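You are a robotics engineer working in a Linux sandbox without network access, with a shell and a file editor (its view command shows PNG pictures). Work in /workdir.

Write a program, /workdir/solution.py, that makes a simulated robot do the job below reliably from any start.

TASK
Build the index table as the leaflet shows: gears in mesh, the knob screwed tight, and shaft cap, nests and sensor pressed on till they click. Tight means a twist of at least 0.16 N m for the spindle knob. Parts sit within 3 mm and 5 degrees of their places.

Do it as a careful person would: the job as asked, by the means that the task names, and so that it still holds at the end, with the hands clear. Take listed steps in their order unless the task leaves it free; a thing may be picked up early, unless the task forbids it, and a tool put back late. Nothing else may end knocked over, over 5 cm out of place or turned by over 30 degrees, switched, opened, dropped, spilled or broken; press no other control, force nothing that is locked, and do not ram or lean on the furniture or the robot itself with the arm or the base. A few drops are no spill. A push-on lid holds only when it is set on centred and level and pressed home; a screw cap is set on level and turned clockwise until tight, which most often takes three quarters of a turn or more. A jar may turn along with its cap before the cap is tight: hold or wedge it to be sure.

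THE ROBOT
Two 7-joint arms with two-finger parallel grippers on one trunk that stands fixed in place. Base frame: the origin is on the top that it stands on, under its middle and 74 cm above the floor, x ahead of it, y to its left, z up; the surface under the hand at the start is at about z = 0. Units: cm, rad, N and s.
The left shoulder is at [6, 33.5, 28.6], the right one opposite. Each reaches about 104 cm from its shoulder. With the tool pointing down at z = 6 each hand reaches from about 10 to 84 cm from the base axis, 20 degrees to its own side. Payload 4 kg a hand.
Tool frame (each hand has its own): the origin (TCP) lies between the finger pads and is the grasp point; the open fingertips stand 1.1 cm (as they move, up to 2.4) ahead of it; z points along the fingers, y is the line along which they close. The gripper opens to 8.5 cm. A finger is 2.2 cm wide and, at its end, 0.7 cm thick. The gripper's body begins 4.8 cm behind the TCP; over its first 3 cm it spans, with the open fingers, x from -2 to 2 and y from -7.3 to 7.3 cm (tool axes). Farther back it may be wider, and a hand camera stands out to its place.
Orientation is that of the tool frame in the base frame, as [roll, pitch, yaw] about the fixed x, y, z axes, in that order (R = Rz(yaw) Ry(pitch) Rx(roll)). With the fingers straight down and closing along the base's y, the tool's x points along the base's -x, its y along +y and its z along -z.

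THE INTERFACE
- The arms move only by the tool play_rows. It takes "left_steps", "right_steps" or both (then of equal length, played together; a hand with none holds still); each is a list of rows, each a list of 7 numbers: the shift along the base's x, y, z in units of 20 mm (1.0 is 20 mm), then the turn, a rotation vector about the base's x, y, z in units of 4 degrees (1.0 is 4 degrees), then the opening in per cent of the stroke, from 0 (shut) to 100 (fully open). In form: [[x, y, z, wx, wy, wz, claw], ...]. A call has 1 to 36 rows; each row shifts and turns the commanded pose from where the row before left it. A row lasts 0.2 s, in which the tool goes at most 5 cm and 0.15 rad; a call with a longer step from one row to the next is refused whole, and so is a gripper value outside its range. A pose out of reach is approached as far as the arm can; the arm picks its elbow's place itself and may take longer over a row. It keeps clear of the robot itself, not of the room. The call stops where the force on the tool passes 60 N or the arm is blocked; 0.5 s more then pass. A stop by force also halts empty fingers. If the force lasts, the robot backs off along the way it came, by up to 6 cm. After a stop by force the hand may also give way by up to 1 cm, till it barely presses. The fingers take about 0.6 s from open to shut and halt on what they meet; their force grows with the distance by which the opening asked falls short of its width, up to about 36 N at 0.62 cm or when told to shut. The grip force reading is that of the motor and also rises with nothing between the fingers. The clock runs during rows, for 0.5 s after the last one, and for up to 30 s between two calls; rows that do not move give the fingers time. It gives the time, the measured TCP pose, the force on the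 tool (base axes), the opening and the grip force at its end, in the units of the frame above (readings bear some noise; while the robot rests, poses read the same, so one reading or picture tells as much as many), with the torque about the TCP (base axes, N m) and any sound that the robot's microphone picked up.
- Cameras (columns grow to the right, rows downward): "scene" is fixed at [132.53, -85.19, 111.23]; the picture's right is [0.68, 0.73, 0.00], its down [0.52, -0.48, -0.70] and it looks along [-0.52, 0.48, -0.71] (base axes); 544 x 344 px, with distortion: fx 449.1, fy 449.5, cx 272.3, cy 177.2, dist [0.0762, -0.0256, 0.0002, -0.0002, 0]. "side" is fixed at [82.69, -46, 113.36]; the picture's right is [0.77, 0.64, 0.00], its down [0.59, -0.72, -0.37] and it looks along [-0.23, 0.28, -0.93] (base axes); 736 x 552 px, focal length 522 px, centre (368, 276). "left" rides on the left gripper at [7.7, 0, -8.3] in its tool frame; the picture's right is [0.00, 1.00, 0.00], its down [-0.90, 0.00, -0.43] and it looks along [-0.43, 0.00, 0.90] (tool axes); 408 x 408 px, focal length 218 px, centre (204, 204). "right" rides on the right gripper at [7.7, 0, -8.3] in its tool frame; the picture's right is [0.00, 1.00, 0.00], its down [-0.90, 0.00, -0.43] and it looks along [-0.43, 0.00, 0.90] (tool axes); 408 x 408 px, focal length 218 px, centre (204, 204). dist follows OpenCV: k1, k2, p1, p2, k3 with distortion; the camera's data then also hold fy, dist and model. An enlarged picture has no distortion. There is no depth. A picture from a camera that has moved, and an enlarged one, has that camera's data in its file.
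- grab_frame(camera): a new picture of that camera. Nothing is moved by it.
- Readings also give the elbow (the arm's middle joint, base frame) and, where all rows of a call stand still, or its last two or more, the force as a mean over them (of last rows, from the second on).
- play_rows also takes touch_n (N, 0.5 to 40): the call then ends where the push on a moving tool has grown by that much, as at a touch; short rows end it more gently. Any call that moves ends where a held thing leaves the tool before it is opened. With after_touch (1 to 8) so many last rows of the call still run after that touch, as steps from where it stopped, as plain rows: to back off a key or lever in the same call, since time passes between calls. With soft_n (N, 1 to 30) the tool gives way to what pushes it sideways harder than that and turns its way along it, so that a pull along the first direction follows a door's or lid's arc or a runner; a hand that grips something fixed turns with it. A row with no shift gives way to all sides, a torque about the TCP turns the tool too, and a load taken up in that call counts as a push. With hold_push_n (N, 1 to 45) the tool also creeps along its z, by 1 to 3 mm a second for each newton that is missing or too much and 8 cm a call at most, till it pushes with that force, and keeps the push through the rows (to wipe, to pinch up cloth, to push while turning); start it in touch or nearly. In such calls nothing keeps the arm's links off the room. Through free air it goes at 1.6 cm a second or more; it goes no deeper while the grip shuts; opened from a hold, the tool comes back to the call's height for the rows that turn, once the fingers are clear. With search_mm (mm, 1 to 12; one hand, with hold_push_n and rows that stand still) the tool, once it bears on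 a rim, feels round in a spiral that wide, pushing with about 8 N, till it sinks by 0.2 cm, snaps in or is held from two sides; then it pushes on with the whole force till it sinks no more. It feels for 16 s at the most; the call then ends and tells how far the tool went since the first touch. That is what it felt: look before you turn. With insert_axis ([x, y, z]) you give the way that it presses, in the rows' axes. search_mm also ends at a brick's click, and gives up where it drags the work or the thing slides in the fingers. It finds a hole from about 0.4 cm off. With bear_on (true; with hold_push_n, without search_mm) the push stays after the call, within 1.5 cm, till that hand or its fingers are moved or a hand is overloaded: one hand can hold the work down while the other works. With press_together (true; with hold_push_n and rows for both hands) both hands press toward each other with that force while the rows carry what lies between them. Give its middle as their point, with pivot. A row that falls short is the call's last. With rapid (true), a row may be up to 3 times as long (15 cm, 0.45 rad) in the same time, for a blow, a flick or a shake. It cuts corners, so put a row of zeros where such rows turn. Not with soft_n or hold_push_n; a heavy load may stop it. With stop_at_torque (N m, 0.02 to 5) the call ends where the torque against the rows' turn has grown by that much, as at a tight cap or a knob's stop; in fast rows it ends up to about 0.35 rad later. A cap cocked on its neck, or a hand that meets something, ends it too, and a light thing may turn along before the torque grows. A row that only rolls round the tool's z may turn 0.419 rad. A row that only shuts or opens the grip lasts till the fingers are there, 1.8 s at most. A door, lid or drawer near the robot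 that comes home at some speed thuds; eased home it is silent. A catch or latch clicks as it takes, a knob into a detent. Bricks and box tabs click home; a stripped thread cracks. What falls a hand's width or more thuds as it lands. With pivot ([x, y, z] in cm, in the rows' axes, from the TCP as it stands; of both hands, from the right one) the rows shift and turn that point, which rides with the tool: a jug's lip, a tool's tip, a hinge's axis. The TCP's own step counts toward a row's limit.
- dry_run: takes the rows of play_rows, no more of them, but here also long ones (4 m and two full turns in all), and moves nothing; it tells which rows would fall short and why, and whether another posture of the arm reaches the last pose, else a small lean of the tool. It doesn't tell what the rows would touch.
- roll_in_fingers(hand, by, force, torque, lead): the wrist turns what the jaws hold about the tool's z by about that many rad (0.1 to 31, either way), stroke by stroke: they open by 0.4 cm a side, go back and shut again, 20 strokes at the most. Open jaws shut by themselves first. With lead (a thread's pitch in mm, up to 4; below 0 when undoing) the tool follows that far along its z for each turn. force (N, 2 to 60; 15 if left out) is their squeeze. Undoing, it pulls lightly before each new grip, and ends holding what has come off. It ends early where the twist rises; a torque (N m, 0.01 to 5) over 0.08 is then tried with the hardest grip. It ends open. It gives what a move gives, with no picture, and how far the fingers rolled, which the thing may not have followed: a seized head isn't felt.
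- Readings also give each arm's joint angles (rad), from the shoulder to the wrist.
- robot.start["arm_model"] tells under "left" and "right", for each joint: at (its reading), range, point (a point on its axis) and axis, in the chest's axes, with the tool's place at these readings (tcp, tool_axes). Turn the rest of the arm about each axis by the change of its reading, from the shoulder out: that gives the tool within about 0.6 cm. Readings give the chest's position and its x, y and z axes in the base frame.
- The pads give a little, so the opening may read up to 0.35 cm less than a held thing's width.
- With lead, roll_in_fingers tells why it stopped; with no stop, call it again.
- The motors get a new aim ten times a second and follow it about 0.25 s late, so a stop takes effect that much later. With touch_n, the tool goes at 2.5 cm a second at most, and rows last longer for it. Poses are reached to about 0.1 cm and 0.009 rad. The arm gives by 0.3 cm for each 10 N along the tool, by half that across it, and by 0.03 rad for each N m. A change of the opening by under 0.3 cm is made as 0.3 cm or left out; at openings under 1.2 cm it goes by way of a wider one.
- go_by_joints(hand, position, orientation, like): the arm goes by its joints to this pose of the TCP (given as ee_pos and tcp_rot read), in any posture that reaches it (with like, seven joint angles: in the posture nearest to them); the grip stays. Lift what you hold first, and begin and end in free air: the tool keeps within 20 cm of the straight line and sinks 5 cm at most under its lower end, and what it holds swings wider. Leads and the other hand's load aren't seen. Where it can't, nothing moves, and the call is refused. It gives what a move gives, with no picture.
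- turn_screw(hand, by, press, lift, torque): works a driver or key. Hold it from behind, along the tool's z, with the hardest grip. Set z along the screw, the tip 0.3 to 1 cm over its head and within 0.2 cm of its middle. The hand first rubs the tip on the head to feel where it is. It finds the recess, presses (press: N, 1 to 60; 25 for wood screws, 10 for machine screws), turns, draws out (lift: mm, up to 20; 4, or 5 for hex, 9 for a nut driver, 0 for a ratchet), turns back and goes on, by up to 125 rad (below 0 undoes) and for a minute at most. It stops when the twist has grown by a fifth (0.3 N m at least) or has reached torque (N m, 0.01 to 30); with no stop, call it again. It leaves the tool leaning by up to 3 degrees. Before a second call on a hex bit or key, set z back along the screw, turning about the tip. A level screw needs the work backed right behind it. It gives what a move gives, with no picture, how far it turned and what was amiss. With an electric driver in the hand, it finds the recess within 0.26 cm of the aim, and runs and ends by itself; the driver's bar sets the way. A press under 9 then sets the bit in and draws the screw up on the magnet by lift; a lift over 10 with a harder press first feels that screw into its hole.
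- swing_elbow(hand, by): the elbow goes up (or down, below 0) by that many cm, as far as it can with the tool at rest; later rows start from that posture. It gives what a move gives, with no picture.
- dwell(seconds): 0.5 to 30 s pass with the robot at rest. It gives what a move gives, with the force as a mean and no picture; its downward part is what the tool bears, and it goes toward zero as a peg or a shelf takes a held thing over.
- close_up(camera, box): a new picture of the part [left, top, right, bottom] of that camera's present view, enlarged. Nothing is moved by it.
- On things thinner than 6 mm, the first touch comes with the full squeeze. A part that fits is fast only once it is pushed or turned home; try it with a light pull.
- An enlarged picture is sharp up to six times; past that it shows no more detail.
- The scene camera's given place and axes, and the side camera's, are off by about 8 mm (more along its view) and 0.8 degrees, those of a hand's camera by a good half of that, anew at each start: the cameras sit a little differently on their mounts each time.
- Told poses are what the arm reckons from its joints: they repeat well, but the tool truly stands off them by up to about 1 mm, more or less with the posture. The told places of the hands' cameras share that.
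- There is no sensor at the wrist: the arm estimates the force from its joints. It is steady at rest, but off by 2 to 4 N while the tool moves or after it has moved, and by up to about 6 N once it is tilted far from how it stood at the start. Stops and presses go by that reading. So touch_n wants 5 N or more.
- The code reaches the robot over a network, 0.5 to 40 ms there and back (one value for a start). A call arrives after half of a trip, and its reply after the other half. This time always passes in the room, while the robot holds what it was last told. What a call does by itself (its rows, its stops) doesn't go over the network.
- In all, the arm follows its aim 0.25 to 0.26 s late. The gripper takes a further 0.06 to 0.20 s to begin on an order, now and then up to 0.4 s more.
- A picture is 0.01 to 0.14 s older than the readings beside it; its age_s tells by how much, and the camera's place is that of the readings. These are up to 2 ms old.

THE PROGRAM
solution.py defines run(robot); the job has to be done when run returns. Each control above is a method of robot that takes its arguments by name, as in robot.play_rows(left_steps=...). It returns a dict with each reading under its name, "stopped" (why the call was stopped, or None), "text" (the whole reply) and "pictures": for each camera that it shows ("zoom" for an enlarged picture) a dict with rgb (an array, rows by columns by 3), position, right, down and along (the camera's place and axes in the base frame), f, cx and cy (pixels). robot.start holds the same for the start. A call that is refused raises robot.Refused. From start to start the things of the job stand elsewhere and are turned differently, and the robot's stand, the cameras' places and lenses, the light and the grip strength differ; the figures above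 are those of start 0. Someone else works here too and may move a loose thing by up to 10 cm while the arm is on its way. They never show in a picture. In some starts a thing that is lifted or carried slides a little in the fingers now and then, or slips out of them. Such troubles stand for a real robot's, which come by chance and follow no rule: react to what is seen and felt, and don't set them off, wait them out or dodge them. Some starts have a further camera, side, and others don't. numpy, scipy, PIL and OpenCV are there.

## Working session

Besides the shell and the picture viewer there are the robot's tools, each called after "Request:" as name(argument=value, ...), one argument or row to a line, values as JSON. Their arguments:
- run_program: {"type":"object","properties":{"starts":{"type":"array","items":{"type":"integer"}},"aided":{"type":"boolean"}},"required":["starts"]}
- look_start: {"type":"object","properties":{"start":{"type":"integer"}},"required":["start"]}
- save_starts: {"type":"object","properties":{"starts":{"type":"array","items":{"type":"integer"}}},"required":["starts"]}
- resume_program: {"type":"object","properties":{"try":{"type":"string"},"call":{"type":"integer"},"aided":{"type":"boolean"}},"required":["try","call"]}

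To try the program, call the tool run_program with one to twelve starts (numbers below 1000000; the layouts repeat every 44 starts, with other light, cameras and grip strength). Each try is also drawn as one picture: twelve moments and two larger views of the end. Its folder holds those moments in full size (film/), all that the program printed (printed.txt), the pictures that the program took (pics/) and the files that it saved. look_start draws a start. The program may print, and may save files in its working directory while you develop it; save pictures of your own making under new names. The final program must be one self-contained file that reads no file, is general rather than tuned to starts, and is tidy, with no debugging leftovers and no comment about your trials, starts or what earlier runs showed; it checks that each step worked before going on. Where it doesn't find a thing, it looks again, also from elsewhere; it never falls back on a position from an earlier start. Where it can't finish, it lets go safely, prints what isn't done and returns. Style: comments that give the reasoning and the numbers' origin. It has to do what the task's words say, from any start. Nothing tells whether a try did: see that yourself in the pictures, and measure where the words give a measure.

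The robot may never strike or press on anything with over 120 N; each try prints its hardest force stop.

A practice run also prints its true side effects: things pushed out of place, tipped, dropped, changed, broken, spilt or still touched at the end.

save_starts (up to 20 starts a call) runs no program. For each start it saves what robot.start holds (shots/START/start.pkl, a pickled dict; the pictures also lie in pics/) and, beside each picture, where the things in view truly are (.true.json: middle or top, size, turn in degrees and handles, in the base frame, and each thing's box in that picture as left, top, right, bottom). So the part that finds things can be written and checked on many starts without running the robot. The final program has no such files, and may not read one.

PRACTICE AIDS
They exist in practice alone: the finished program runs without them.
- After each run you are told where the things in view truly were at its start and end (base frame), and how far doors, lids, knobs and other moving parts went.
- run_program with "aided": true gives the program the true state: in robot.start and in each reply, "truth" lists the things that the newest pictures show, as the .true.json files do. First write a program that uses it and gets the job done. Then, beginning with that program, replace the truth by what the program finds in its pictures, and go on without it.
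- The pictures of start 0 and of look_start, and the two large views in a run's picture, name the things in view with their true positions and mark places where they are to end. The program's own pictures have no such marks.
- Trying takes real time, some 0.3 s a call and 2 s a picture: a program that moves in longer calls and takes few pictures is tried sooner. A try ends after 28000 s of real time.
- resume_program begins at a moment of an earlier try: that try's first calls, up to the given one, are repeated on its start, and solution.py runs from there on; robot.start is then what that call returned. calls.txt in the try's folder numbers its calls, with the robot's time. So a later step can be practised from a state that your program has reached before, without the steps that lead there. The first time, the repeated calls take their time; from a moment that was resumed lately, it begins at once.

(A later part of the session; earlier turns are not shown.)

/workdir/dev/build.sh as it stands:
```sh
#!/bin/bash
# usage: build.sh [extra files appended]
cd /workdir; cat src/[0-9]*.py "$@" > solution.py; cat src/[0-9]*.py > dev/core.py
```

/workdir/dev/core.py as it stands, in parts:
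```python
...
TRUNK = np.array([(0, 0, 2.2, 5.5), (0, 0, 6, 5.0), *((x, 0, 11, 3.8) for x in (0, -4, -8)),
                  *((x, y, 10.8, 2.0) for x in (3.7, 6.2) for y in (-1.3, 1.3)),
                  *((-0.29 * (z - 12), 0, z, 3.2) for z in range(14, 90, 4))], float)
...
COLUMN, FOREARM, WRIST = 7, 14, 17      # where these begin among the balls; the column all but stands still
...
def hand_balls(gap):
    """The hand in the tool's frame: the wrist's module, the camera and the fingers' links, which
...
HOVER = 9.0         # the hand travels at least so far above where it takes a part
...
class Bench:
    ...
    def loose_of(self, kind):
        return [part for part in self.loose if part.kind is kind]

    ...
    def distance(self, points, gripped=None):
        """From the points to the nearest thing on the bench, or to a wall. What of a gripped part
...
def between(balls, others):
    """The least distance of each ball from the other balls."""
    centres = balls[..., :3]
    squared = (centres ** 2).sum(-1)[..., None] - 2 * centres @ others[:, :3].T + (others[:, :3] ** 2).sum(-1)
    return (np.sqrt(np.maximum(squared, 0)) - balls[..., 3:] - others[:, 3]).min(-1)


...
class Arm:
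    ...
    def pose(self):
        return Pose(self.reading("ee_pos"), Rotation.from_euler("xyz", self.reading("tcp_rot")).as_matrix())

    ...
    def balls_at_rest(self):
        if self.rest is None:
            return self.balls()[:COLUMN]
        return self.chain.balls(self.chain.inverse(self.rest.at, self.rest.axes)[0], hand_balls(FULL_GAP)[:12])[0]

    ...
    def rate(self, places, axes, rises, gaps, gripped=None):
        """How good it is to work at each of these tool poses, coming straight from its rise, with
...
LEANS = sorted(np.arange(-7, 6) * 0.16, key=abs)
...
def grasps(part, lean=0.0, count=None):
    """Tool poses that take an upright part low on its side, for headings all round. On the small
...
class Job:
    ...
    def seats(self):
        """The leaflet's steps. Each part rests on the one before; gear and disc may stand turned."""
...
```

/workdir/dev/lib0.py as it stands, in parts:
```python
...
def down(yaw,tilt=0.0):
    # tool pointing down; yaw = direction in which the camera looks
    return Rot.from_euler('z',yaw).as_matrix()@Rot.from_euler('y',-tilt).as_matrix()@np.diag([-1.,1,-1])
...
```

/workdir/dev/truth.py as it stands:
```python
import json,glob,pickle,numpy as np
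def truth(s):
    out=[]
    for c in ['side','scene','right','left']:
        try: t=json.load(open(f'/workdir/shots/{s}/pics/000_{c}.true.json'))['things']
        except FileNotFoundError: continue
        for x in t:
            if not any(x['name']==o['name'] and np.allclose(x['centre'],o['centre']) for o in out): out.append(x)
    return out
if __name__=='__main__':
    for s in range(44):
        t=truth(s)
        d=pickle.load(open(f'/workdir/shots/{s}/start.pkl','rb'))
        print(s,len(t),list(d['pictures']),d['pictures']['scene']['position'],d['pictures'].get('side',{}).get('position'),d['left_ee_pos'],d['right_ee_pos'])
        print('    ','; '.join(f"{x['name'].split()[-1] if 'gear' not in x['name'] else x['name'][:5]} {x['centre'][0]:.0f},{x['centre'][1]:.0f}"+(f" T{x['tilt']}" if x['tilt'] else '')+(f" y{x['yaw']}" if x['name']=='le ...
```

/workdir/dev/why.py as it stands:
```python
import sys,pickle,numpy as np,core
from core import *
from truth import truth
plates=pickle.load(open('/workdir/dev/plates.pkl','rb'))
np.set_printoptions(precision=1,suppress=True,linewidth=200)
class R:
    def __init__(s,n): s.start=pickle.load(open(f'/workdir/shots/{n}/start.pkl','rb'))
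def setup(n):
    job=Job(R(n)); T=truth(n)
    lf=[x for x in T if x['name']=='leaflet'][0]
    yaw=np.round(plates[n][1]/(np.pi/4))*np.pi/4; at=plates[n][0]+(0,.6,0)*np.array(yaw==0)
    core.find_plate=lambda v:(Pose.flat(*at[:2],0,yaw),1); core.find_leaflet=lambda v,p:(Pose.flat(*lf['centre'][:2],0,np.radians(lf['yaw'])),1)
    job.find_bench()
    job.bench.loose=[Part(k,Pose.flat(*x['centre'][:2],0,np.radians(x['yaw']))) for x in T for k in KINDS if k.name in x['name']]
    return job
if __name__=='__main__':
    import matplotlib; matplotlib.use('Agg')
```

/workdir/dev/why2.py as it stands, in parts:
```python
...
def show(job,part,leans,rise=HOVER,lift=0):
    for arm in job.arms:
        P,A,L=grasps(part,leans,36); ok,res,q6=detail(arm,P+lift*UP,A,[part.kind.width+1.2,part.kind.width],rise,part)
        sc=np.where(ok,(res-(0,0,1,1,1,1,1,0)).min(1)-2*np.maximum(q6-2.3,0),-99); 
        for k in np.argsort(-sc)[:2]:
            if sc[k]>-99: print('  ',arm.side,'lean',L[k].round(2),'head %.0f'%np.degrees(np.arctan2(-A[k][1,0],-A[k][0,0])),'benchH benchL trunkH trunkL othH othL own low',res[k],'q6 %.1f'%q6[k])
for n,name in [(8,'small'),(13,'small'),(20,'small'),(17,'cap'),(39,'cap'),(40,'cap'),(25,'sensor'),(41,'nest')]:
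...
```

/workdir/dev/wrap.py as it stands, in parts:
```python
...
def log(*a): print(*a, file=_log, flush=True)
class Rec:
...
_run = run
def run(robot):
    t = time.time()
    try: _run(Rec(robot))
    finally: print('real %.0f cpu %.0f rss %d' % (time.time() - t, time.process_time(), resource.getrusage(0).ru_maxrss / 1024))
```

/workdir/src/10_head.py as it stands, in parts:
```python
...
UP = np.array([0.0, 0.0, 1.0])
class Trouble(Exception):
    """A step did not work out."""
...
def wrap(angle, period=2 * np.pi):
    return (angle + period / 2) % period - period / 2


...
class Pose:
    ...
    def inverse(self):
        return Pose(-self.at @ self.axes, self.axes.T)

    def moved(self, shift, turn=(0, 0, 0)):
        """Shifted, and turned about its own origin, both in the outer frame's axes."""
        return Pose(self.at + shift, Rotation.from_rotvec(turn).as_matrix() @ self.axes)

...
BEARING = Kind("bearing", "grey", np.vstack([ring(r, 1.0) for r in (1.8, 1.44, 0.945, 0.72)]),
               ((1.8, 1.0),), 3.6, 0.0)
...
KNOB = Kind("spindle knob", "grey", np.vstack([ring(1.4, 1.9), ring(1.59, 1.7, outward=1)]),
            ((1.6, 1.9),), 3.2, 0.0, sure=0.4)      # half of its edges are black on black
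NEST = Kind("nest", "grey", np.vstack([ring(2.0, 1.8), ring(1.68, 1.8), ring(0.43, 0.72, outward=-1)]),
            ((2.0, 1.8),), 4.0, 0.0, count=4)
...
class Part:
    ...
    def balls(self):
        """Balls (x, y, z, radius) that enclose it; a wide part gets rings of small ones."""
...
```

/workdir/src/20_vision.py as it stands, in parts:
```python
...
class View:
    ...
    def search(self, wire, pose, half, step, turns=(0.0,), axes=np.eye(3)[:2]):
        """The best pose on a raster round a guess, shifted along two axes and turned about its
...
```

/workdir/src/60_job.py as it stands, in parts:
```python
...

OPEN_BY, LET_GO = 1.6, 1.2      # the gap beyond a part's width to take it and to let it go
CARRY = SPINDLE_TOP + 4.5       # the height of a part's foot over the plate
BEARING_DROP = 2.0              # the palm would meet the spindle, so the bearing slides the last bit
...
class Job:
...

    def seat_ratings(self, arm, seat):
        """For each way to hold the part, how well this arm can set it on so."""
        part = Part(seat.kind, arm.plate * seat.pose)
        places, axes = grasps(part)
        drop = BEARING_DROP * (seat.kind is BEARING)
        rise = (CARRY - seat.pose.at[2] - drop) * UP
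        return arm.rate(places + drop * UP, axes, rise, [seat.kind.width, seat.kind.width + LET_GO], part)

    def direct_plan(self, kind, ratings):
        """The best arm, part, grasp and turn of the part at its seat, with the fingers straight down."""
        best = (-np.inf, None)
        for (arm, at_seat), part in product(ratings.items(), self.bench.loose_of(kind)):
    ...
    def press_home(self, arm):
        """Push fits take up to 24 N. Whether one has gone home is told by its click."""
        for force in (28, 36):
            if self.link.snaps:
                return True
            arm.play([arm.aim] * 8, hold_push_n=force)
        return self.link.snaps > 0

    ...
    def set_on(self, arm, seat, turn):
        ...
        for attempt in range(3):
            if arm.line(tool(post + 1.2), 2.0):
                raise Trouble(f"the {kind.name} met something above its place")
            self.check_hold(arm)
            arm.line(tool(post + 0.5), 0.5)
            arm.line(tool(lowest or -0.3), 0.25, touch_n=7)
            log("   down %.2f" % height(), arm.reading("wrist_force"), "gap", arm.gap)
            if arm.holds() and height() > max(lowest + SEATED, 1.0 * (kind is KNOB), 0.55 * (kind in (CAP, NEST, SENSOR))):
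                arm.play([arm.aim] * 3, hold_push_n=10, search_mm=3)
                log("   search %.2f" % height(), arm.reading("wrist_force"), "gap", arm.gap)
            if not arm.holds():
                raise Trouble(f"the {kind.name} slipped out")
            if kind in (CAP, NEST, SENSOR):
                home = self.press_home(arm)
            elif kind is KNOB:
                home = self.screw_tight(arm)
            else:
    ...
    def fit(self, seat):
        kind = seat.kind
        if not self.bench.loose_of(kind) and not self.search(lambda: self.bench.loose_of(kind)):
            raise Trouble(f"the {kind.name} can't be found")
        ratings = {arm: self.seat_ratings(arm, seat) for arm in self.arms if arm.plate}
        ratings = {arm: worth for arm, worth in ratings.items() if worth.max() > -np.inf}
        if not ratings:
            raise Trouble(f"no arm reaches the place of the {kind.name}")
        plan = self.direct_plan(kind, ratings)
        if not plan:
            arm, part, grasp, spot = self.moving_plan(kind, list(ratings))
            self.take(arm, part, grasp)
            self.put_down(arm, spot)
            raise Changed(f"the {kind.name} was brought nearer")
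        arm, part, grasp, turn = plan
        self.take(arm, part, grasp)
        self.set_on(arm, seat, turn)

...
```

```bash
cd /workdir/dev; cat > why3.py <<'EOF'
from why import *
def detail(arm,places,axes,gaps,rise,gripped):
    hand=np.vstack([hand_balls(g) for g in gaps]); n=len(places)
    ok=np.ones(n,bool); res=np.full((n,8),9.0); q6=np.zeros(n)
    for lift in np.unique([0,.15,.4,.7,1])*rise:
        q,f=arm.chain.inverse(places+lift*UP,axes); ok&=f; q6=np.maximum(q6,abs(q[:,6]))
        B=arm.chain.balls(q,hand)
        be=arm.bench.distance(B[...,:3],gripped)-B[...,3]; tr=between(B,TRUNK); ot=between(B,arm.other.balls_at_rest()); own=between(B[:,FOREARM:],B[0,:COLUMN-1])
        low=(arm.chain.balls(q,hand_balls(gaps[-1])[:12])@(0,0,1,-1))[:,COLUMN:].min(1)
        res=np.minimum(res,np.c_[be[:,WRIST:].min(1),be[:,COLUMN:WRIST].min(1),tr[:,WRIST:].min(1),tr[:,COLUMN:WRIST].min(1),ot[:,WRIST:].min(1),ot[:,COLUMN:WRIST].min(1),own.min(1),low])
    return ok,res,q6
def show(job,part,leans,rise=HOVER):
    for arm in job.arms:
        G=[grasps(part,l,48) for l in leans]; P=np.vstack([g[0] for g in G]); A=np.vstack([g[1] for g in G]); L=np.repeat(leans,48)
        ok,res,q6=detail(arm,P,A,[part.kind.width+1.2,part.kind.width],rise,part)
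        sc=np.where(ok,(res-(0.1,.8,.6,1.3,.6,1.3,.6,.3)).min(1)-2*np.maximum(q6-2.3,0),-99); 
        for k in np.argsort(-sc)[:2]:
            if sc[k]>-99: print('  ',arm.side,'lean %.2f'%L[k],'head %.0f'%np.degrees(np.arctan2(-A[k][1,0],-A[k][0,0])),res[k],'q6 %.1f'%q6[k],'sc %.1f'%sc[k])
if __name__=='__main__':
  print('benchH benchL trunkH trunkL othH othL own low')
  for n in (12,13,39,34):
    job=setup(n); b=job.bench; b.loose=[]
    b.built=[Part(s.kind,b.plate*s.pose) for s in job.seats()]; p=b.built.pop(); print(n,p.pose.at, 'rests',[a.rest.at for a in job.arms])
    show(job,p,[0.0],12.6); show(job,p,np.arange(-.6,.61,.15),12.6)
  job=setup(40); b=job.bench
  for p in b.loose_of(NEST):
    if p.pose.at[0]<15: print(40,p.pose.at); show(job,p,np.array(LEANS))
EOF
OMP_NUM_THREADS=1 python why3.py
```

```text
benchH benchL trunkH trunkL othH othL own low
12 [22.  34.5  3.5] rests [array([16.9, 61. , 24. ]), array([ 16.9, -60.9,  24. ])]
   left lean 0.45 head 142 [-0.2  9.   9.   9.   9.   9.   6.9  7.9] q6 0.3 sc -0.3
   left lean 0.60 head 135 [-0.4  9.   9.   9.   9.   9.   7.1  7.7] q6 0.3 sc -0.5
   right lean -0.15 head -52 [0.6 9.  9.  9.  2.2 6.3 9.  7.9] q6 1.0 sc 0.5
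   right lean 0.15 head 128 [0.6 9.  9.  9.  4.1 6.3 9.  7.9] q6 2.2 sc 0.5
13 [18.  29.5  3.5] rests [array([16.9, 60.9, 24. ]), array([ 16.8, -61. ,  24. ])]
   right lean 0.00 head 165 [-0.5  9.   9.   9.   0.4  0.1  9.   7.7] q6 1.6 sc -1.2
   right lean 0.00 head 158 [-0.3  9.   9.   9.   0.4  0.1  9.   7.7] q6 1.8 sc -1.2
   left lean 0.45 head 142 [-0.2  9.   9.   9.   9.   9.   4.7  7.9] q6 0.1 sc -0.3
   left lean 0.60 head 135 [-0.4  9.   9.   9.   9.   9.   4.5  7.7] q6 0.1 sc -0.5
   right lean 0.15 head 128 [0.6 9.  9.  9.  2.1 4.  9.  7.9] q6 2.2 sc 0.5
   right lean 0.30 head 128 [0.4 9.  9.  9.  3.2 8.2 9.  7.9] q6 2.1 sc 0.3
39 [13.  24.5  3.5] rests [array([16.9, 61. , 24. ]), array([ 16.9, -61. ,  24. ])]
   right lean 0.00 head 172 [-0.8  9.   9.   9.  -1.  -1.2  9.   7.7] q6 1.6 sc -2.5
   right lean 0.00 head 165 [-0.5  9.   9.   9.  -0.9 -1.2  9.   7.7] q6 1.7 sc -2.5
   left lean 0.60 head 135 [-0.4  9.   9.   9.   9.   9.   3.9  7.7] q6 0.0 sc -0.5
   left lean 0.60 head 128 [-0.5  9.   9.   9.   9.   9.   4.   7.7] q6 0.0 sc -0.6
   right lean 0.15 head 128 [0.6 9.  9.  9.  1.2 3.4 9.  7.9] q6 2.3 sc 0.5
   right lean 0.30 head 128 [0.4 9.  9.  9.  2.6 7.9 9.  7.9] q6 2.1 sc 0.3
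34 [18.  25.5  3.5] rests [array([16.9, 61. , 24. ]), array([ 16.9, -61. ,  24. ])]
   right lean 0.00 head 135 [0.6 9.  9.  9.  2.2 1.7 9.  7.7] q6 2.2 sc 0.4
   right lean 0.00 head 128 [0.7 9.  9.  9.  2.2 1.7 9.  7.7] q6 2.3 sc 0.4
   left lean 0.45 head 142 [-0.2  9.   9.   9.   9.   9.   6.9  7.9] q6 0.0 sc -0.3
   left lean 0.45 head 120 [-0.3  9.   9.   9.   9.   9.   6.   7.9] q6 0.2 sc -0.4
   right lean 0.15 head 128 [0.6 9.  9.  9.  4.2 6.2 9.  7.9] q6 2.2 sc 0.5
   right lean 0.00 head 135 [0.6 9.  9.  9.  2.2 1.7 9.  7.7] q6 2.2 sc 0.4
40 [ 13.5 -23.1   0. ]
   left lean 0.48 head -26 [-0.1  9.   9.   3.1  0.4  3.4  9.   2.4] q6 1.4 sc -0.2
   left lean -0.32 head -3 [-0.1  9.   9.   9.   0.3  6.5  9.   2.4] q6 2.1 sc -0.3
   right lean 0.64 head -161 [-0.8  9.   9.   9.   9.   9.   4.6  2.2] q6 0.1 sc -0.9
   right lean 0.48 head -146 [-1.1  9.   9.   9.   9.   9.   5.3  2.4] q6 0.1 sc -1.2
40 [ -2.3 -16.5   0. ]
   left lean -0.32 head 43 [9.  8.6 4.7 4.6 5.9 9.  9.  2.4] q6 1.5 sc 2.1
   left lean 0.32 head -144 [6.5 8.8 3.8 5.9 7.3 8.9 9.  2.4] q6 1.8 sc 2.1
   right lean 0.48 head -17 [9.  9.  5.  4.3 9.  9.  9.  2.4] q6 0.3 sc 2.1
   right lean 0.48 head -9 [9.  9.  5.4 5.4 9.  9.  9.  2.4] q6 0.3 sc 2.1
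```

```bash
cd /workdir; python - <<'EOF'
def sub(path, old, new, count=1):
    s=open(path).read(); assert old in s, (path, old); open(path,'w').write(s.replace(old,new,count))
p='src/60_job.py'
sub(p,'''OPEN_BY, LET_GO = 1.6, 1.2      # the gap beyond a part's width to take it and to let it go
''','''OPEN_BY = 1.1                   # the gap beyond a part's width; hand and part are each known to 0.15
''')
sub(p,'LET_GO','OPEN_BY',9)
sub(p,'''    def seat_ratings(self, arm, seat):
        """For each way to hold the part, how well this arm can set it on so."""
        part = Part(seat.kind, arm.plate * seat.pose)
        places, axes = grasps(part)
        drop = BEARING_DROP * (seat.kind is BEARING)
        rise = (CARRY - seat.pose.at[2] - drop) * UP
        return arm.rate(places + drop * UP, axes, rise, [seat.kind.width, seat.kind.width + OPEN_BY], part)

    def direct_plan(self, kind, ratings):
        """The best arm, part, grasp and turn of the part at its seat, with the fingers straight down."""
''','''    def seat_ratings(self, seat):
        """The least lean with which an arm gets to the seat, and for each such arm how well it can
        set the part on with each of the grasps. The knob is rolled about the fingers, so they can't lean."""
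        kind, drop = seat.kind, BEARING_DROP * (seat.kind is BEARING)
        for lean in LEANS[:1 if kind is KNOB else 5]:
            ratings = {}
            for arm in (arm for arm in self.arms if arm.plate):
                part = Part(kind, arm.plate * seat.pose.moved(drop * UP))
                rise = (CARRY - part.pose.at[2]) * UP
                worth = arm.rate(*grasps(part, lean), rise, [kind.width, kind.width + OPEN_BY], part)
                if worth.max() > -np.inf:
                    ratings[arm] = worth
            if ratings:
                return lean, ratings
        raise Trouble(f"no arm reaches the place of the {kind.name}")

    def direct_plan(self, kind, lean, ratings):
        """The best arm, part, grasp and turn of the part at its seat."""
''')
sub(p,'''            places, axes = grasps(part)
            taking''','''            places, axes = grasps(part, lean)
            taking''')
sub(p,'''        ratings = {arm: self.seat_ratings(arm, seat) for arm in self.arms if arm.plate}
        ratings = {arm: worth for arm, worth in ratings.items() if worth.max() > -np.inf}
        if not ratings:
            raise Trouble(f"no arm reaches the place of the {kind.name}")
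        plan = self.direct_plan(kind, ratings)
''','''        lean, ratings = self.seat_ratings(seat)
        plan = self.direct_plan(kind, lean, ratings)
''')
sub(p,'hold_push_n=force)','hold_push_n=force, insert_axis=[0, 0, -1])')
sub(p,'search_mm=3)','search_mm=3, insert_axis=[0, 0, -1])')
sub('dev/wrap.py','''    try: _run(Rec(robot))
''','''    try: _run(Rec(robot))
    except Exception:
        import traceback; log(traceback.format_exc()); raise
''')
EOF
dev/build.sh dev/wrap.py; cd dev; export OMP_NUM_THREADS=1; (python fake.py 0 12 13 > f0.txt 2>&1 & python fake.py 39 40 21 > f1.txt 2>&1; wait); cat f0.txt f1.txt | sort -n | cut -c1-200
```

```text
0 12 sim 402 legs 53 cpu 17 moved 3 ['  TROUBLE the right arm finds no free way']
not done: nest
not done: small gear
12 12 sim 494 legs 63 cpu 5 moved 4 ['line out of reach']
13 12 sim 530 legs 73 cpu 11 moved 6 []
21 2 sim 138 legs 24 cpu 11 moved 0 ['  TROUBLE no arm can take the small gear']
39 12 sim 588 legs 85 cpu 8 moved 8 []
40 10 sim 448 legs 75 cpu 10 moved 6 ['  TROUBLE no arm can take the nest']
```

Request:
run_program(
  starts=[44,52,56,57,61,64,65,69,83,84],
)

```text
start 44: the program ran to its end; ended at 837 s after 443 calls; force stops 0; side effects: none; picture: runs/011_start44/film.png
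truly, at the start (base frame, cm): bearing middle [46.6, 6.5, 0.5], turned 147.0 degrees; large gear middle [99.9, -21.5, 2.6], turned 61.0 degrees; small gear middle [77.9, -15.9, 0.7], turned 22.0 degrees; index disc middle [29.4, 1.5, 1.2], turned 2.0 degrees; collar middle [65.2, -20.8, 0.5], turned -174.0 degrees; shaft cap middle [81.8, -9.9, 0.7], turned 135.0 degrees; spindle knob middle [67.9, 2.1, 1.0], turned 101.0 degrees; position sensor middle [89.1, 3.7, 2.3], turned -167.0 degrees; workpiece nest middle [29.1, -13.1, 0.9], turned 166.0 degrees; workpiece nest middle [48.4, -22.4, 0.9], turned -161.0 degrees; workpiece nest middle [17.8, -9.5, 0.9], turned 101.0 degrees; workpiece nest middle [17.2, 7.6, 0.9], turned -125.0 degrees; leaflet middle [50.7, 24.4, 13.3], turned -5.0 degrees
truly, at the end (base frame, cm): bearing middle [53.0, -6.0, 3.5], turned -170.0 degrees; large gear middle [53.0, -5.9, 6.6], turned 159.0 degrees; small gear middle [60.4, -6.0, 4.5], turned -18.0 degrees; index disc middle [53.0, -5.9, 8.2], turned -21.0 degrees; collar middle [53.0, -6.0, 9.8], turned 146.0 degrees; shaft cap middle [60.3, -6.0, 6.0], turned 141.0 degrees; spindle knob middle [53.0, -6.0, 11.5], turned 101.0 degrees; position sensor middle [89.1, 3.7, 2.3], turned -167.0 degrees; workpiece nest middle [48.0, -4.0, 8.7], turned 138.0 degrees; workpiece nest middle [54.9, -1.0, 8.7], turned -144.0 degrees; workpiece nest middle [31.3, -7.2, 0.9], turned 108.0 degrees; workpiece nest middle [57.9, -7.8, 8.7], turned 170.0 degrees; leaflet middle [50.7, 24.4, 13.3], turned -5.0 degrees
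not done: nest
real 1079 cpu 38 rss 216

start 52: the program ran to its end; ended at 885 s after 448 calls; force stops 0; side effects: none; picture: runs/011_start52/film.png
truly, at the start (base frame, cm): bearing middle [20.0, -23.6, 0.5], turned 108.0 degrees; large gear middle [42.2, -14.8, 2.6], turned 17.0 degrees; small gear middle [7.1, 5.3, 0.7], turned -86.0 degrees; index disc middle [38.8, 43.7, 1.2], turned -85.0 degrees; collar middle [30.8, -15.2, 0.5], turned -24.0 degrees; shaft cap middle [36.6, -2.0, 0.7], turned -86.0 degrees; spindle knob middle [44.3, 24.6, 1.0], turned -34.0 degrees; position sensor middle [21.7, -7.3, 2.3], turned 139.0 degrees; workpiece nest middle [26.1, 2.8, 0.9], turned -56.0 degrees; workpiece nest middle [20.5, 57.8, 0.9], turned 80.0 degrees; workpiece nest middle [23.6, 39.9, 0.9], turned 163.0 degrees; workpiece nest middle [19.3, 69.2, 0.9], turned -140.0 degrees; leaflet middle [59.8, 19.8, 13.3], turned -90.0 degrees
truly, at the end (base frame, cm): bearing middle [29.0, 22.0, 3.5], turned 162.0 degrees; large gear middle [29.1, 22.0, 6.6], turned -2.0 degrees; small gear middle [29.0, 14.7, 4.5], turned -113.0 degrees; index disc middle [29.1, 21.9, 8.2], turned -92.0 degrees; collar middle [29.1, 22.0, 9.8], turned 15.0 degrees; shaft cap middle [29.0, 14.7, 6.0], turned -124.0 degrees; spindle knob middle [29.0, 22.0, 11.5], turned -27.0 degrees; position sensor middle [11.7, 19.5, 2.3], turned 108.0 degrees; workpiece nest middle [34.4, 21.8, 8.7], turned 3.0 degrees; workpiece nest middle [29.3, 27.2, 8.7], turned -27.0 degrees; workpiece nest middle [23.8, 22.1, 8.7], turned 35.0 degrees; workpiece nest middle [28.9, 16.7, 8.7], turned 105.0 degrees
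not done: position sensor
real 1075 cpu 30 rss 217

start 56: the program ran to its end; ended at 700 s after 315 calls; force stops 0; side effects: none; picture: runs/011_start56/film.png
truly, at the start (base frame, cm): bearing middle [42.0, 36.3, 0.5], turned 96.0 degrees; large gear middle [49.1, -12.0, 2.6], turned 74.0 degrees; small gear middle [14.3, -9.1, 0.7], turned 75.0 degrees; index disc middle [36.4, 52.9, 1.2], turned -87.0 degrees; collar middle [24.8, -21.2, 0.5], turned -143.0 degrees; shaft cap middle [37.2, 4.3, 0.7], turned -143.0 degrees; spindle knob middle [30.2, 7.2, 1.0], turned -40.0 degrees; position sensor middle [23.4, -14.0, 2.3], turned 110.0 degrees; workpiece nest middle [7.6, 41.9, 0.9], turned 134.0 degrees; workpiece nest middle [15.6, 68.2, 0.9], turned 121.0 degrees; workpiece nest middle [16.0, 50.8, 0.9], turned 97.0 degrees; workpiece nest middle [25.4, 66.2, 0.9], turned 81.0 degrees
truly, at the end (base frame, cm): bearing middle [29.0, 27.0, 3.5], turned 53.0 degrees; large gear middle [29.0, 27.0, 6.6], turned 88.0 degrees; small gear middle [29.0, 19.6, 4.5], turned 66.0 degrees; index disc middle [29.1, 26.9, 8.2], turned -92.0 degrees; collar middle [29.1, 27.0, 9.8], turned -92.0 degrees; shaft cap middle [29.0, 19.7, 5.9], turned -131.0 degrees; spindle knob middle [29.0, 27.0, 11.5], turned 15.0 degrees; position sensor middle [23.0, 34.5, 5.9], turned 103.0 degrees; workpiece nest middle [23.8, 27.2, 8.7], turned -118.0 degrees; workpiece nest middle [28.8, 21.7, 8.7], turned -1.0 degrees; workpiece nest middle [29.3, 32.2, 8.7], turned -10.0 degrees; workpiece nest middle [34.4, 26.7, 8.7], turned 4.0 degrees
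real 768 cpu 24 rss 216

start 57: the program ran to its end; ended at 1027 s after 487 calls; force stops 0; side effects: none; picture: runs/011_start57/film.png
truly, at the start (base frame, cm): bearing middle [8.6, 20.3, 0.5], turned -49.0 degrees; large gear middle [37.6, -19.2, 2.6], turned -48.0 degrees; small gear middle [8.9, -0.8, 0.7], turned -12.0 degrees; index disc middle [33.2, 45.6, 1.2], turned -11.0 degrees; collar middle [38.6, 21.6, 0.5], turned -168.0 degrees; shaft cap middle [10.9, -20.6, 0.7], turned 72.0 degrees; spindle knob middle [40.3, 6.8, 1.0], turned 122.0 degrees; position sensor middle [11.3, 11.8, 2.3], turned 141.0 degrees; workpiece nest middle [20.0, 42.7, 0.9], turned 23.0 degrees; workpiece nest middle [38.3, 31.2, 0.9], turned 3.0 degrees; workpiece nest middle [24.6, 62.2, 0.9], turned -80.0 degrees; workpiece nest middle [0.4, 48.4, 0.9], turned 150.0 degrees; leaflet middle [55.1, 12.7, 13.3], turned -90.0 degrees
truly, at the end (base frame, cm): bearing middle [24.0, 22.0, 3.5], turned 58.0 degrees; large gear middle [24.0, 22.0, 6.6], turned -2.0 degrees; small gear middle [24.0, 14.7, 4.5], turned -139.0 degrees; index disc middle [24.1, 21.9, 8.2], turned -93.0 degrees; collar middle [24.1, 22.0, 9.8], turned -153.0 degrees; shaft cap middle [24.0, 14.7, 6.0], turned 29.0 degrees; spindle knob middle [24.0, 22.0, 11.5], turned 130.0 degrees; position sensor middle [7.0, 15.8, 2.3], turned 50.0 degrees; workpiece nest middle [24.3, 27.2, 8.7], turned 21.0 degrees; workpiece nest middle [29.4, 21.7, 8.7], turned -22.0 degrees; workpiece nest middle [23.8, 16.6, 8.7], turned 172.0 degrees; workpiece nest middle [18.8, 22.2, 8.7], turned 157.0 degrees
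not done: position sensor
real 1153 cpu 41 rss 216

start 61: the program ran to its end; ended at 667 s after 298 calls; force stops 0; side effects: none; picture: runs/011_start61/film.png
truly, at the start (base frame, cm): bearing middle [22.5, -5.6, 0.5], turned -61.0 degrees; large gear middle [13.6, -19.0, 2.6], turned -30.0 degrees; small gear middle [30.2, -2.6, 0.7], turned -165.0 degrees; index disc middle [48.7, 24.3, 1.2], turned 87.0 degrees; collar middle [8.5, -6.8, 0.5], turned -45.0 degrees; shaft cap middle [13.1, 30.4, 0.7], turned -152.0 degrees; spindle knob middle [24.4, 30.5, 1.0], turned 28.0 degrees; position sensor middle [16.8, -0.4, 2.3], turned 136.0 degrees; workpiece nest middle [42.2, 7.6, 0.9], turned -138.0 degrees; workpiece nest middle [41.1, 43.7, 0.9], turned 92.0 degrees; workpiece nest middle [30.2, 33.9, 0.9], turned 6.0 degrees; workpiece nest middle [43.4, 52.9, 0.9], turned -73.0 degrees; leaflet middle [46.8, -12.2, 13.3], turned -135.0 degrees
truly, at the end (base frame, cm): bearing middle [29.0, 16.3, 3.5], turned -10.0 degrees; large gear middle [29.0, 16.2, 6.6], turned -47.0 degrees; small gear middle [23.8, 11.1, 4.5], turned 176.0 degrees; index disc middle [29.0, 16.2, 8.2], turned 43.0 degrees; collar middle [29.0, 16.2, 9.8], turned -16.0 degrees; shaft cap middle [23.8, 11.1, 6.0], turned -77.0 degrees; spindle knob middle [29.0, 16.3, 11.5], turned 114.0 degrees; position sensor middle [30.1, 25.8, 5.9], turned 158.0 degrees; workpiece nest middle [25.1, 12.6, 8.7], turned -163.0 degrees; workpiece nest middle [32.9, 19.8, 8.7], turned 76.0 degrees; workpiece nest middle [25.4, 20.1, 8.7], turned 36.0 degrees; workpiece nest middle [32.6, 12.3, 8.7], turned -142.0 degrees
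real 754 cpu 36 rss 217

start 64: the program ran to its end; ended at 665 s after 286 calls; force stops 0; side effects: none; picture: runs/011_start64/film.png
truly, at the start (base frame, cm): bearing middle [44.7, 13.8, 0.5], turned 128.0 degrees; large gear middle [13.4, -13.8, 2.6], turned 169.0 degrees; small gear middle [-0.5, -9.6, 0.7], turned -131.0 degrees; index disc middle [55.8, 35.0, 1.2], turned -121.0 degrees; collar middle [29.0, 7.2, 0.5], turned -64.0 degrees; shaft cap middle [17.9, 9.2, 0.7], turned -67.0 degrees; spindle knob middle [11.1, 7.4, 1.0], turned 57.0 degrees; position sensor middle [29.4, -1.4, 2.3], turned -121.0 degrees; workpiece nest middle [46.1, 50.8, 0.9], turned 40.0 degrees; workpiece nest middle [32.6, 39.9, 0.9], turned 169.0 degrees; workpiece nest middle [59.6, 50.2, 0.9], turned -163.0 degrees; workpiece nest middle [73.4, 40.9, 0.9], turned -28.0 degrees; leaflet middle [54.0, -0.3, 13.3], turned -128.0 degrees
truly, at the end (base frame, cm): bearing middle [36.1, 23.3, 3.5], turned 104.0 degrees; large gear middle [36.1, 23.3, 6.6], turned -136.0 degrees; small gear middle [30.9, 18.2, 4.5], turned 20.0 degrees; index disc middle [36.1, 23.2, 8.2], turned -136.0 degrees; collar middle [36.1, 23.3, 9.8], turned 39.0 degrees; shaft cap middle [30.9, 18.2, 6.0], turned -67.0 degrees; spindle knob middle [36.1, 23.3, 11.5], turned 39.0 degrees; position sensor middle [37.1, 32.9, 5.9], turned 15.0 degrees; workpiece nest middle [32.3, 19.6, 8.7], turned 16.0 degrees; workpiece nest middle [39.9, 26.9, 8.7], turned -162.0 degrees; workpiece nest middle [39.8, 19.4, 8.7], turned 158.0 degrees; workpiece nest middle [32.4, 27.1, 8.7], turned -59.0 degrees
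real 712 cpu 33 rss 217

start 65: the program ran to its end; ended at 680 s after 312 calls; force stops 0; side effects: none; picture: runs/011_start65/film.png
truly, at the start (base frame, cm): bearing middle [35.2, -11.3, 0.5], turned 89.0 degrees; large gear middle [17.5, -16.6, 2.6], turned -3.0 degrees; small gear middle [22.7, 24.3, 0.7], turned -74.0 degrees; index disc middle [54.4, 38.1, 1.2], turned -139.0 degrees; collar middle [27.1, 6.7, 0.5], turned 108.0 degrees; shaft cap middle [20.7, 9.9, 0.7], turned -154.0 degrees; spindle knob middle [31.9, 2.9, 1.0], turned -112.0 degrees; position sensor middle [14.9, -0.1, 2.3], turned 142.0 degrees; workpiece nest middle [69.5, 45.7, 0.9], turned -83.0 degrees; workpiece nest middle [21.4, 33.2, 0.9], turned 102.0 degrees; workpiece nest middle [73.4, 52.9, 0.9], turned -133.0 degrees; workpiece nest middle [42.7, 61.7, 0.9], turned 37.0 degrees; leaflet middle [58.3, 2.6, 13.3], turned -134.0 degrees
truly, at the end (base frame, cm): bearing middle [36.1, 23.3, 3.5], turned -178.0 degrees; large gear middle [36.0, 23.3, 6.6], turned 43.0 degrees; small gear middle [30.9, 18.2, 4.5], turned -158.0 degrees; index disc middle [36.1, 23.3, 8.2], turned -137.0 degrees; collar middle [36.1, 23.3, 9.8], turned -170.0 degrees; shaft cap middle [30.9, 18.2, 6.0], turned -153.0 degrees; spindle knob middle [36.1, 23.3, 11.5], turned -52.0 degrees; position sensor middle [37.1, 32.9, 5.9], turned -101.0 degrees; workpiece nest middle [39.7, 19.4, 8.7], turned -124.0 degrees; workpiece nest middle [32.4, 27.1, 8.7], turned 121.0 degrees; workpiece nest middle [39.9, 26.9, 8.7], turned -148.0 degrees; workpiece nest middle [32.2, 19.7, 8.7], turned -4.0 degrees
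real 770 cpu 34 rss 216

start 69: the program ran to its end; ended at 894 s after 387 calls; force stops 0; side effects: none; picture: runs/011_start69/film.png
truly, at the start (base frame, cm): bearing middle [35.1, 5.5, 0.5], turned -82.0 degrees; large gear middle [20.6, -13.1, 2.6], turned 145.0 degrees; small gear middle [27.3, -31.2, 0.7], turned -172.0 degrees; index disc middle [21.9, 36.0, 1.2], turned -88.0 degrees; collar middle [7.9, -24.0, 0.5], turned -64.0 degrees; shaft cap middle [36.0, -4.5, 0.7], turned 169.0 degrees; spindle knob middle [14.6, -27.0, 1.0], turned 148.0 degrees; position sensor middle [13.0, -1.9, 2.3], turned -11.0 degrees; workpiece nest middle [33.9, 37.7, 0.9], turned -7.0 degrees; workpiece nest middle [3.7, 14.9, 0.9], turned -81.0 degrees; workpiece nest middle [33.9, 24.8, 0.9], turned -22.0 degrees; workpiece nest middle [-3.7, 33.8, 0.9], turned -138.0 degrees; leaflet middle [51.4, 5.6, 13.3], turned -93.0 degrees
truly, at the end (base frame, cm): bearing middle [19.0, 12.0, 3.5], turned -15.0 degrees; large gear middle [19.0, 12.0, 6.6], turned 179.0 degrees; small gear middle [19.0, 4.6, 4.5], turned 167.0 degrees; index disc middle [19.1, 12.0, 8.2], turned -91.0 degrees; collar middle [19.1, 12.0, 9.8], turned -94.0 degrees; shaft cap middle [19.0, 4.7, 6.0], turned 153.0 degrees; spindle knob middle [19.0, 12.0, 11.5], turned 100.0 degrees; position sensor middle [13.0, 19.5, 5.9], turned 49.0 degrees; workpiece nest middle [19.2, 17.3, 8.7], turned -1.0 degrees; workpiece nest middle [24.4, 11.8, 8.7], turned -172.0 degrees; workpiece nest middle [18.9, 6.7, 8.7], turned -16.0 degrees; workpiece nest middle [13.8, 12.1, 8.7], turned 139.0 degrees
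real 982 cpu 36 rss 216

start 83: the program ran to its end; ended at 1281 s after 713 calls; force stops 0; side effects: none; picture: runs/011_start83/film.png
truly, at the start (base frame, cm): bearing middle [28.6, -0.7, 0.5], turned 132.0 degrees; large gear middle [25.2, -32.1, 2.6], turned 81.0 degrees; small gear middle [1.4, 11.7, 0.7], turned -44.0 degrees; index disc middle [24.3, 38.9, 1.2], turned 69.0 degrees; collar middle [15.2, -11.2, 0.5], turned 166.0 degrees; shaft cap middle [7.6, 1.7, 0.7], turned 104.0 degrees; spindle knob middle [22.6, -9.2, 1.0], turned 22.0 degrees; position sensor middle [1.1, -14.6, 2.3], turned -112.0 degrees; workpiece nest middle [10.5, 41.4, 0.9], turned 154.0 degrees; workpiece nest middle [23.6, 59.9, 0.9], turned 59.0 degrees; workpiece nest middle [4.9, 20.9, 0.9], turned 131.0 degrees; workpiece nest middle [-4.6, 54.7, 0.9], turned 26.0 degrees; leaflet middle [49.5, 14.8, 13.3], turned -93.0 degrees
truly, at the end (base frame, cm): bearing middle [19.0, 17.0, 3.5], turned 89.0 degrees; large gear middle [19.0, 17.0, 6.6], turned 178.0 degrees; small gear middle [19.0, 9.7, 4.5], turned -37.0 degrees; index disc middle [19.1, 16.9, 8.2], turned -2.0 degrees; collar middle [19.1, 17.0, 9.8], turned -81.0 degrees; shaft cap middle [19.0, 9.7, 6.0], turned 66.0 degrees; spindle knob middle [19.0, 17.0, 11.5], turned 48.0 degrees; position sensor middle [1.7, -15.3, 0.9], turned -179.0 degrees; workpiece nest middle [19.2, 22.2, 8.7], turned -164.0 degrees; workpiece nest middle [18.9, 11.7, 8.7], turned -63.0 degrees; workpiece nest middle [13.8, 17.1, 8.7], turned -35.0 degrees; workpiece nest middle [24.4, 16.8, 8.7], turned -119.0 degrees
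not done: position sensor
real 1608 cpu 81 rss 216

start 84: the program ran to its end; ended at 283 s after 202 calls; force stops 0; side effects: none; picture: runs/011_start84/film.png
truly, at the start (base frame, cm): bearing middle [37.5, -20.4, 0.5], turned 23.0 degrees; large gear middle [43.2, -62.0, 2.6], turned 79.0 degrees; small gear middle [22.0, -50.2, 0.7], turned -152.0 degrees; index disc middle [22.8, 14.0, 1.2], turned -178.0 degrees; collar middle [11.8, -59.5, 0.5], turned 160.0 degrees; shaft cap middle [13.7, -36.1, 0.7], turned 166.0 degrees; spindle knob middle [31.2, -48.8, 1.0], turned 60.0 degrees; position sensor middle [19.7, -64.4, 2.3], turned 57.0 degrees; workpiece nest middle [30.9, -4.2, 0.9], turned 25.0 degrees; workpiece nest middle [19.9, -5.1, 0.9], turned 166.0 degrees; workpiece nest middle [13.5, -23.1, 0.9], turned 57.0 degrees; workpiece nest middle [-2.3, -16.5, 0.9], turned -114.0 degrees; leaflet middle [54.8, -28.7, 13.3], turned -91.0 degrees
truly, at the end (base frame, cm): bearing middle [24.0, -23.0, 3.5], turned -29.0 degrees; large gear middle [24.0, -23.0, 6.6], turned 90.0 degrees; small gear middle [24.0, -30.4, 4.5], turned -115.0 degrees; index disc middle [22.8, 14.0, 1.2], turned -178.0 degrees; collar middle [11.8, -59.5, 0.5], turned 160.0 degrees; shaft cap middle [13.7, -36.1, 0.7], turned 166.0 degrees; spindle knob middle [31.2, -48.8, 1.0], turned 60.0 degrees; position sensor middle [19.7, -64.4, 2.3], turned 57.0 degrees; workpiece nest middle [30.9, -4.2, 0.9], turned 25.0 degrees; workpiece nest middle [19.9, -5.1, 0.9], turned 166.0 degrees; workpiece nest middle [13.5, -23.1, 0.9], turned 57.0 degrees; workpiece nest middle [-2.3, -16.5, 0.9], turned -114.0 degrees
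not done: shaft cap
real 324 cpu 25 rss 218
```

```bash
cd /workdir; cat > dev/sum.py <<'EOF'
"""sum.py RUNDIR... : the unusual lines of each try's dev.txt"""
import sys,re,os
for d in sys.argv[1:]:
    print('==',os.path.basename(d.rstrip('/')), open(d+'/printed.txt').read().replace('\n',' | ')[:200] if os.path.exists(d+'/printed.txt') else '')
    step='';last=None;n=0
    for l in open(d+'/dev.txt'):
        l=l.rstrip()
        if l.startswith('STEP'): step=l[5:]; continue
        if 'blob' in l or 'nearer' in l or 'changed by as much' in l and 'heard' not in l: continue
        if re.search(r'heard: snap$|torque asked for$|home True|down ',l): continue
        if 'hold #' in l:
            v=[float(x) for x in re.findall(r'-?\d+\.\d*',l.split('[',1)[1])]
            if max(map(abs,v[:3]))<.25 and max(map(abs,v[3:6]))<1.5: continue
        if 'inspect' in l and 'None' not in l:
            v=[float(x) for x in re.findall(r'-?\d+\.\d*',l.split('[',1)[1])]
            if max(map(abs,v[:3]))<.22: continue
        if 'fingers rolled' in l and 'stopped' not in l: continue
        l=re.sub(r"\{.*?\}",'',l); l=re.sub(r'\s+',' ',l)
        print('  [%s]%s'%(step.replace('position ','').replace('spindle ',''),l[:int(os.environ.get('W',170))]))
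EOF
python dev/sum.py runs/011_start{44,52,56,57,61,64,65,69,84} | cut -c1-210 | awk '/^==/{n=0} {n++; if(n<=16) print}'
```

```text
== 011_start44 not done: nest | real 1079 cpu 38 rss 216 | 
  [large gear t 148.7] TROUBLE the fingers didn't get the large gear
  [nest t 582.3] inspect None
  [nest t 607.5] inspect None
  [nest t 631.0] home False -0.48 [-5. 6.9 35.9] gap 3.92
  [nest t 631.0] TROUBLE the nest sits askew in the fingers
  [nest t 671.7] home False -0.48 [-5. 2.6 35.8] gap 3.92
  [nest t 671.7] TROUBLE the nest sits askew in the fingers
  [nest t 704.2] home False -0.50 [-3.7 5.4 37.1] gap 3.92
  [nest t 704.2] TROUBLE the nest sits askew in the fingers
  [nest t 736.5] home False -0.55 [-4.3 2.3 35.3] gap 3.92
  [nest t 736.5] TROUBLE the nest sits askew in the fingers
  [nest t 769.3] home False -0.48 [-4.2 5.9 36.2] gap 3.92
  [nest t 769.3] TROUBLE the nest sits askew in the fingers
  [nest t 801.9] home False -0.47 [-5.1 4.4 35.6] gap 3.92
  [nest t 801.9] TROUBLE the nest sits askew in the fingers
== 011_start52 not done: position sensor | real 1075 cpu 30 rss 217 | 
  [small gear t 159.3] #106 t=193.8 play_rows the left tool went since the first touch: [0.05, 0.12, -0.01] | stopped in row 3 (left hand): it sank and bears again, or is held from two sides; 
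  [small gear t 159.3] search -0.16 [-0.8 -1.3 -1. ] gap 3.93
  [shaft cap t 196.6] TROUBLE the shaft cap sits askew in the fingers
  [shaft cap t 220.9] TROUBLE the shaft cap sits askew in the fingers
  [shaft cap t 242.9] TROUBLE the shaft cap sits askew in the fingers
  [shaft cap t 265.2] #180 t=281.9 play_rows the left tool went since the first touch: [-0.09, 0.07, -0.64] | heard: snap | stopped in row 3 (left hand): it sank and bears again, or is held f
  [shaft cap t 265.2] search -0.10 [0. 0. 0.1] gap 1.82
  [collar t 309.3] #214 t=332.8 play_rows the left tool went since the first touch: [0.04, 0.12, 0.01] | stopped in row 3 (left hand): it sank and bears again, or is held from two sides; t
  [collar t 309.3] search -0.12 [-2. -1. 1.3] gap 3.17
  [nest t 640.5] inspect None
  [sensor t 668.4] TROUBLE the position sensor sits askew in the fingers
  [sensor t 704.5] TROUBLE the position sensor sits askew in the fingers
  [sensor t 739.3] TROUBLE the position sensor sits askew in the fingers
  [sensor t 773.6] TROUBLE the position sensor sits askew in the fingers
  [sensor t 808.0] TROUBLE the position sensor sits askew in the fingers
== 011_start56 real 768 cpu 24 rss 216 | 
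  [nest t 604.0] TROUBLE the fingers didn't get the nest
  [nest t 627.4] inspect None
== 011_start57 not done: position sensor | real 1153 cpu 41 rss 216 | 
  [nest t 700.5] inspect None
  [sensor t 749.5] TROUBLE the position sensor sits askew in the fingers
  [sensor t 792.4] TROUBLE the position sensor sits askew in the fingers
  [sensor t 837.3] TROUBLE the position sensor sits askew in the fingers
  [sensor t 882.4] TROUBLE the position sensor sits askew in the fingers
  [sensor t 928.2] TROUBLE the position sensor sits askew in the fingers
  [sensor t 973.5] TROUBLE the position sensor sits askew in the fingers
== 011_start61 real 754 cpu 36 rss 217 | 
  [shaft cap t 163.6] #103 t=172.4 play_rows right hand out of reach, approached as far as the arm can: row 7 (row 7: the arm would meet the robot's body; short by 0.4 cm and 0.0 rad)
== 011_start64 real 712 cpu 33 rss 217 | 
  [nest t 562.8] TROUBLE the fingers didn't get the nest
== 011_start65 real 770 cpu 34 rss 216 | 
  [large gear t 110.5] TROUBLE the fingers didn't get the large gear
  [nest t 487.6] inspect None
  [nest t 537.2] inspect None
  [sensor t 572.1] TROUBLE the position sensor sits askew in the fingers
  [sensor t 621.5] TROUBLE the position sensor sits askew in the fingers
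  [sensor t 651.1] hold #305 left [ 0.05 -0.11 0.94] [ 0.17 -0.96 0. ] gap 1.8
== 011_start69 real 982 cpu 36 rss 216 | 
  [sensor t 791.6] TROUBLE the position sensor sits askew in the fingers
== 011_start84 not done: shaft cap | real 324 cpu 25 rss 218 | 
  [small gear t 195.3] #128 t=220.5 play_rows the left tool went since the first touch: [-0.05, 0.09, -2.16] | stopped in row 3 (left hand): it sank and bears again, or is held from two sides;
  [small gear t 195.3] search -0.16 [ 1.9 -0.3 -0.1] gap 3.9
  [shaft cap t 223.4] #136 t=232.0 play_rows left hand out of reach, approached as far as the arm can: row 1 (row 1: the arm would meet the robot's body; short by 1.2 cm and 0.0 rad)
  [shaft cap t 223.4] #137 t=232.7 play_rows left hand out of reach, approached as far as the arm can: row 1 (row 1: the arm would meet the robot's body; short by 0.4 cm and 0.0 rad)
  [shaft cap t 223.4] TROUBLE the fingers didn't get the shaft cap
  [shaft cap t 223.4] #141 t=236.9 play_rows left hand out of reach, approached as far as the arm can: row 2 (row 2: the arm would meet the other arm; short by 1.5 cm and 0.0 rad)
  [shaft cap t 236.9] #148 t=240.2 play_rows left hand out of reach, approached as far as the arm can: row 1 (row 1: the arm would meet the robot's body; short by 1.2 cm and 0.0 rad)
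  [shaft cap t 236.9] #149 t=241.0 play_rows left hand out of reach, approached as far as the arm can: row 1 (row 1: the arm would meet the robot's body; short by 0.4 cm and 0.0 rad)
  [shaft cap t 236.9] TROUBLE the fingers didn't get the shaft cap
  [shaft cap t 236.9] #153 t=245.1 play_rows left hand out of reach, approached as far as the arm can: row 2 (row 2: the arm would meet the other arm; short by 1.8 cm and 0.0 rad)
  [shaft cap t 245.1] #160 t=248.4 play_rows left hand out of reach, approached as far as the arm can: row 1 (row 1: the arm would meet the robot's body; short by 1.2 cm and 0.0 rad)
  [shaft cap t 245.1] #161 t=249.2 play_rows left hand out of reach, approached as far as the arm can: row 1 (row 1: the arm would meet the robot's body; short by 0.4 cm and 0.0 rad)
  [shaft cap t 245.1] TROUBLE the fingers didn't get the shaft cap
  [shaft cap t 245.1] #165 t=253.1 play_rows left hand out of reach, approached as far as the arm can: row 2 (row 2: the arm would meet the other arm; short by 1.8 cm and 0.0 rad)
  [shaft cap t 253.1] #172 t=256.4 play_rows left hand out of reach, approached as far as the arm can: row 1 (row 1: the arm would meet the robot's body; short by 1.2 cm and 0.0 rad)
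```

```bash
cd /workdir; python dev/sum.py runs/011_start83 | cut -c1-200 | awk '!seen[substr($0,index($0,"]"))]++' | head -30; grep -v blob runs/011_start44/dev.txt | sed -n '/STEP nest/,$p' | cut -c1-150 | head -32
```

```text
== 011_start83 not done: position sensor | real 1608 cpu 81 rss 216 | 
  [large gear t 169.7] TROUBLE the large gear sits askew in the fingers
  [small gear t 255.2] #163 t=280.2 play_rows the right tool went since the first touch: [0.05, -0.06, -0.02] | stopped in row 3 (right hand): it sank and bears again, or is held from two side
  [small gear t 255.2] search -0.10 [-0.2 -0.2 -1.5] gap 3.92
  [nest t 756.9] #354 t=766.0 go_by_joints stopped (right hand): the held thing left the tool; the commanded pose is now the measured one
  [nest t 756.9] TROUBLE the right arm was stopped on its way: stopped (right hand): the held thing left the tool; the commanded pose is now the measured one
  [nest t 804.5] hold #390 right [-0.08 -0.01 -0.46] [ 0.02 -0.33 0. ] gap 3.92
  [nest t 804.5] home False -0.09 [ -1. -12.6 35.8] gap 3.92
  [nest t 804.5] home False -0.13 [ -0.1 -11.3 36. ] gap 3.92
  [nest t 804.5] home False -0.13 [ 0. -11.3 36.2] gap 3.92
  [nest t 804.5] TROUBLE the nest doesn't go home
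  [sensor t 929.3] #466 t=954.8 go_by_joints heard: thud | stopped (left hand): the held thing left the tool; the commanded pose is now the measured one
  [sensor t 929.3] TROUBLE the left arm was stopped on its way: stopped (left hand): the held thing left the tool; the commanded pose is now the measured one
  [sensor t 956.8] TROUBLE the position sensor can't be found
  [sensor t 1066.7] REFUSED go_by_joints it found no way there; nothing moved
STEP nest t 555.5
   hold #248 right [-0.07  0.   -0.02] [-0.27 -0.18  0.  ] gap 3.96
   down -0.10 [ 1.1 -0.1  5.2] gap 3.96
   #251 t=579.2 play_rows {'hold_push_n': 28, 'insert_axis': [0, 0, -1]} heard: snap
   home True -0.38 [-5.2 -3.7 27. ] gap 3.96
   inspect (array([-0.02, -0.01, -0.07]), np.float64(0.4))
STEP nest t 582.3
   hold #267 right [ 0.02 -0.01 -0.  ] [-0.16  0.03  0.  ] gap 4.0
   down -0.05 [-1.9 -0.1  4.4] gap 4.0
   #270 t=603.2 play_rows {'hold_push_n': 28, 'insert_axis': [0, 0, -1]} heard: snap
   home True -0.39 [-8.1 -4.2 28.6] gap 4.0
   inspect None
STEP nest t 607.5
   hold #285 right [-0.02  0.02  0.01] [0.22 0.1  0.  ] gap 3.96
   down -0.03 [ 0.  -0.7  6. ] gap 3.96
   #288 t=627.7 play_rows {'hold_push_n': 28, 'insert_axis': [0, 0, -1]} heard: snap
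   home True -0.55 [-7.7 -3.1 27.7] gap 3.96
   inspect None
STEP nest t 631.0
   hold #303 left [-0.01 -0.02  0.01] [-0.08  0.12 -0.  ] gap 3.96
   #305 t=654.4 play_rows {'touch_n': 7} stopped in row 7 (left hand): the force on the tool changed by as much as was asked; the commanded pose now l
   down 0.47 [-0.6  0.2  4.5] gap 3.96
   home False -0.48 [-5.   6.9 35.9] gap 3.92
  TROUBLE the nest sits askew in the fingers
   #315 t=669.3 play_rows {'touch_n': 6} stopped in row 9 (left hand): the force on the tool changed by as much as was asked; the commanded pose now l
STEP nest t 671.7
   hold #328 left [-0.   -0.02  0.01] [-0.11  0.16 -0.  ] gap 3.92
   #330 t=686.8 play_rows {'touch_n': 7} stopped in row 7 (left hand): the force on the tool changed by as much as was asked; the commanded pose now l
   down 0.43 [ 1.2 -0.1  1.9] gap 3.92
   home False -0.48 [-5.   2.6 35.8] gap 3.92
  TROUBLE the nest sits askew in the fingers
   #340 t=701.8 play_rows {'touch_n': 6} stopped in row 9 (left hand): the force on the tool changed by as much as was asked; the commanded pose now l
```

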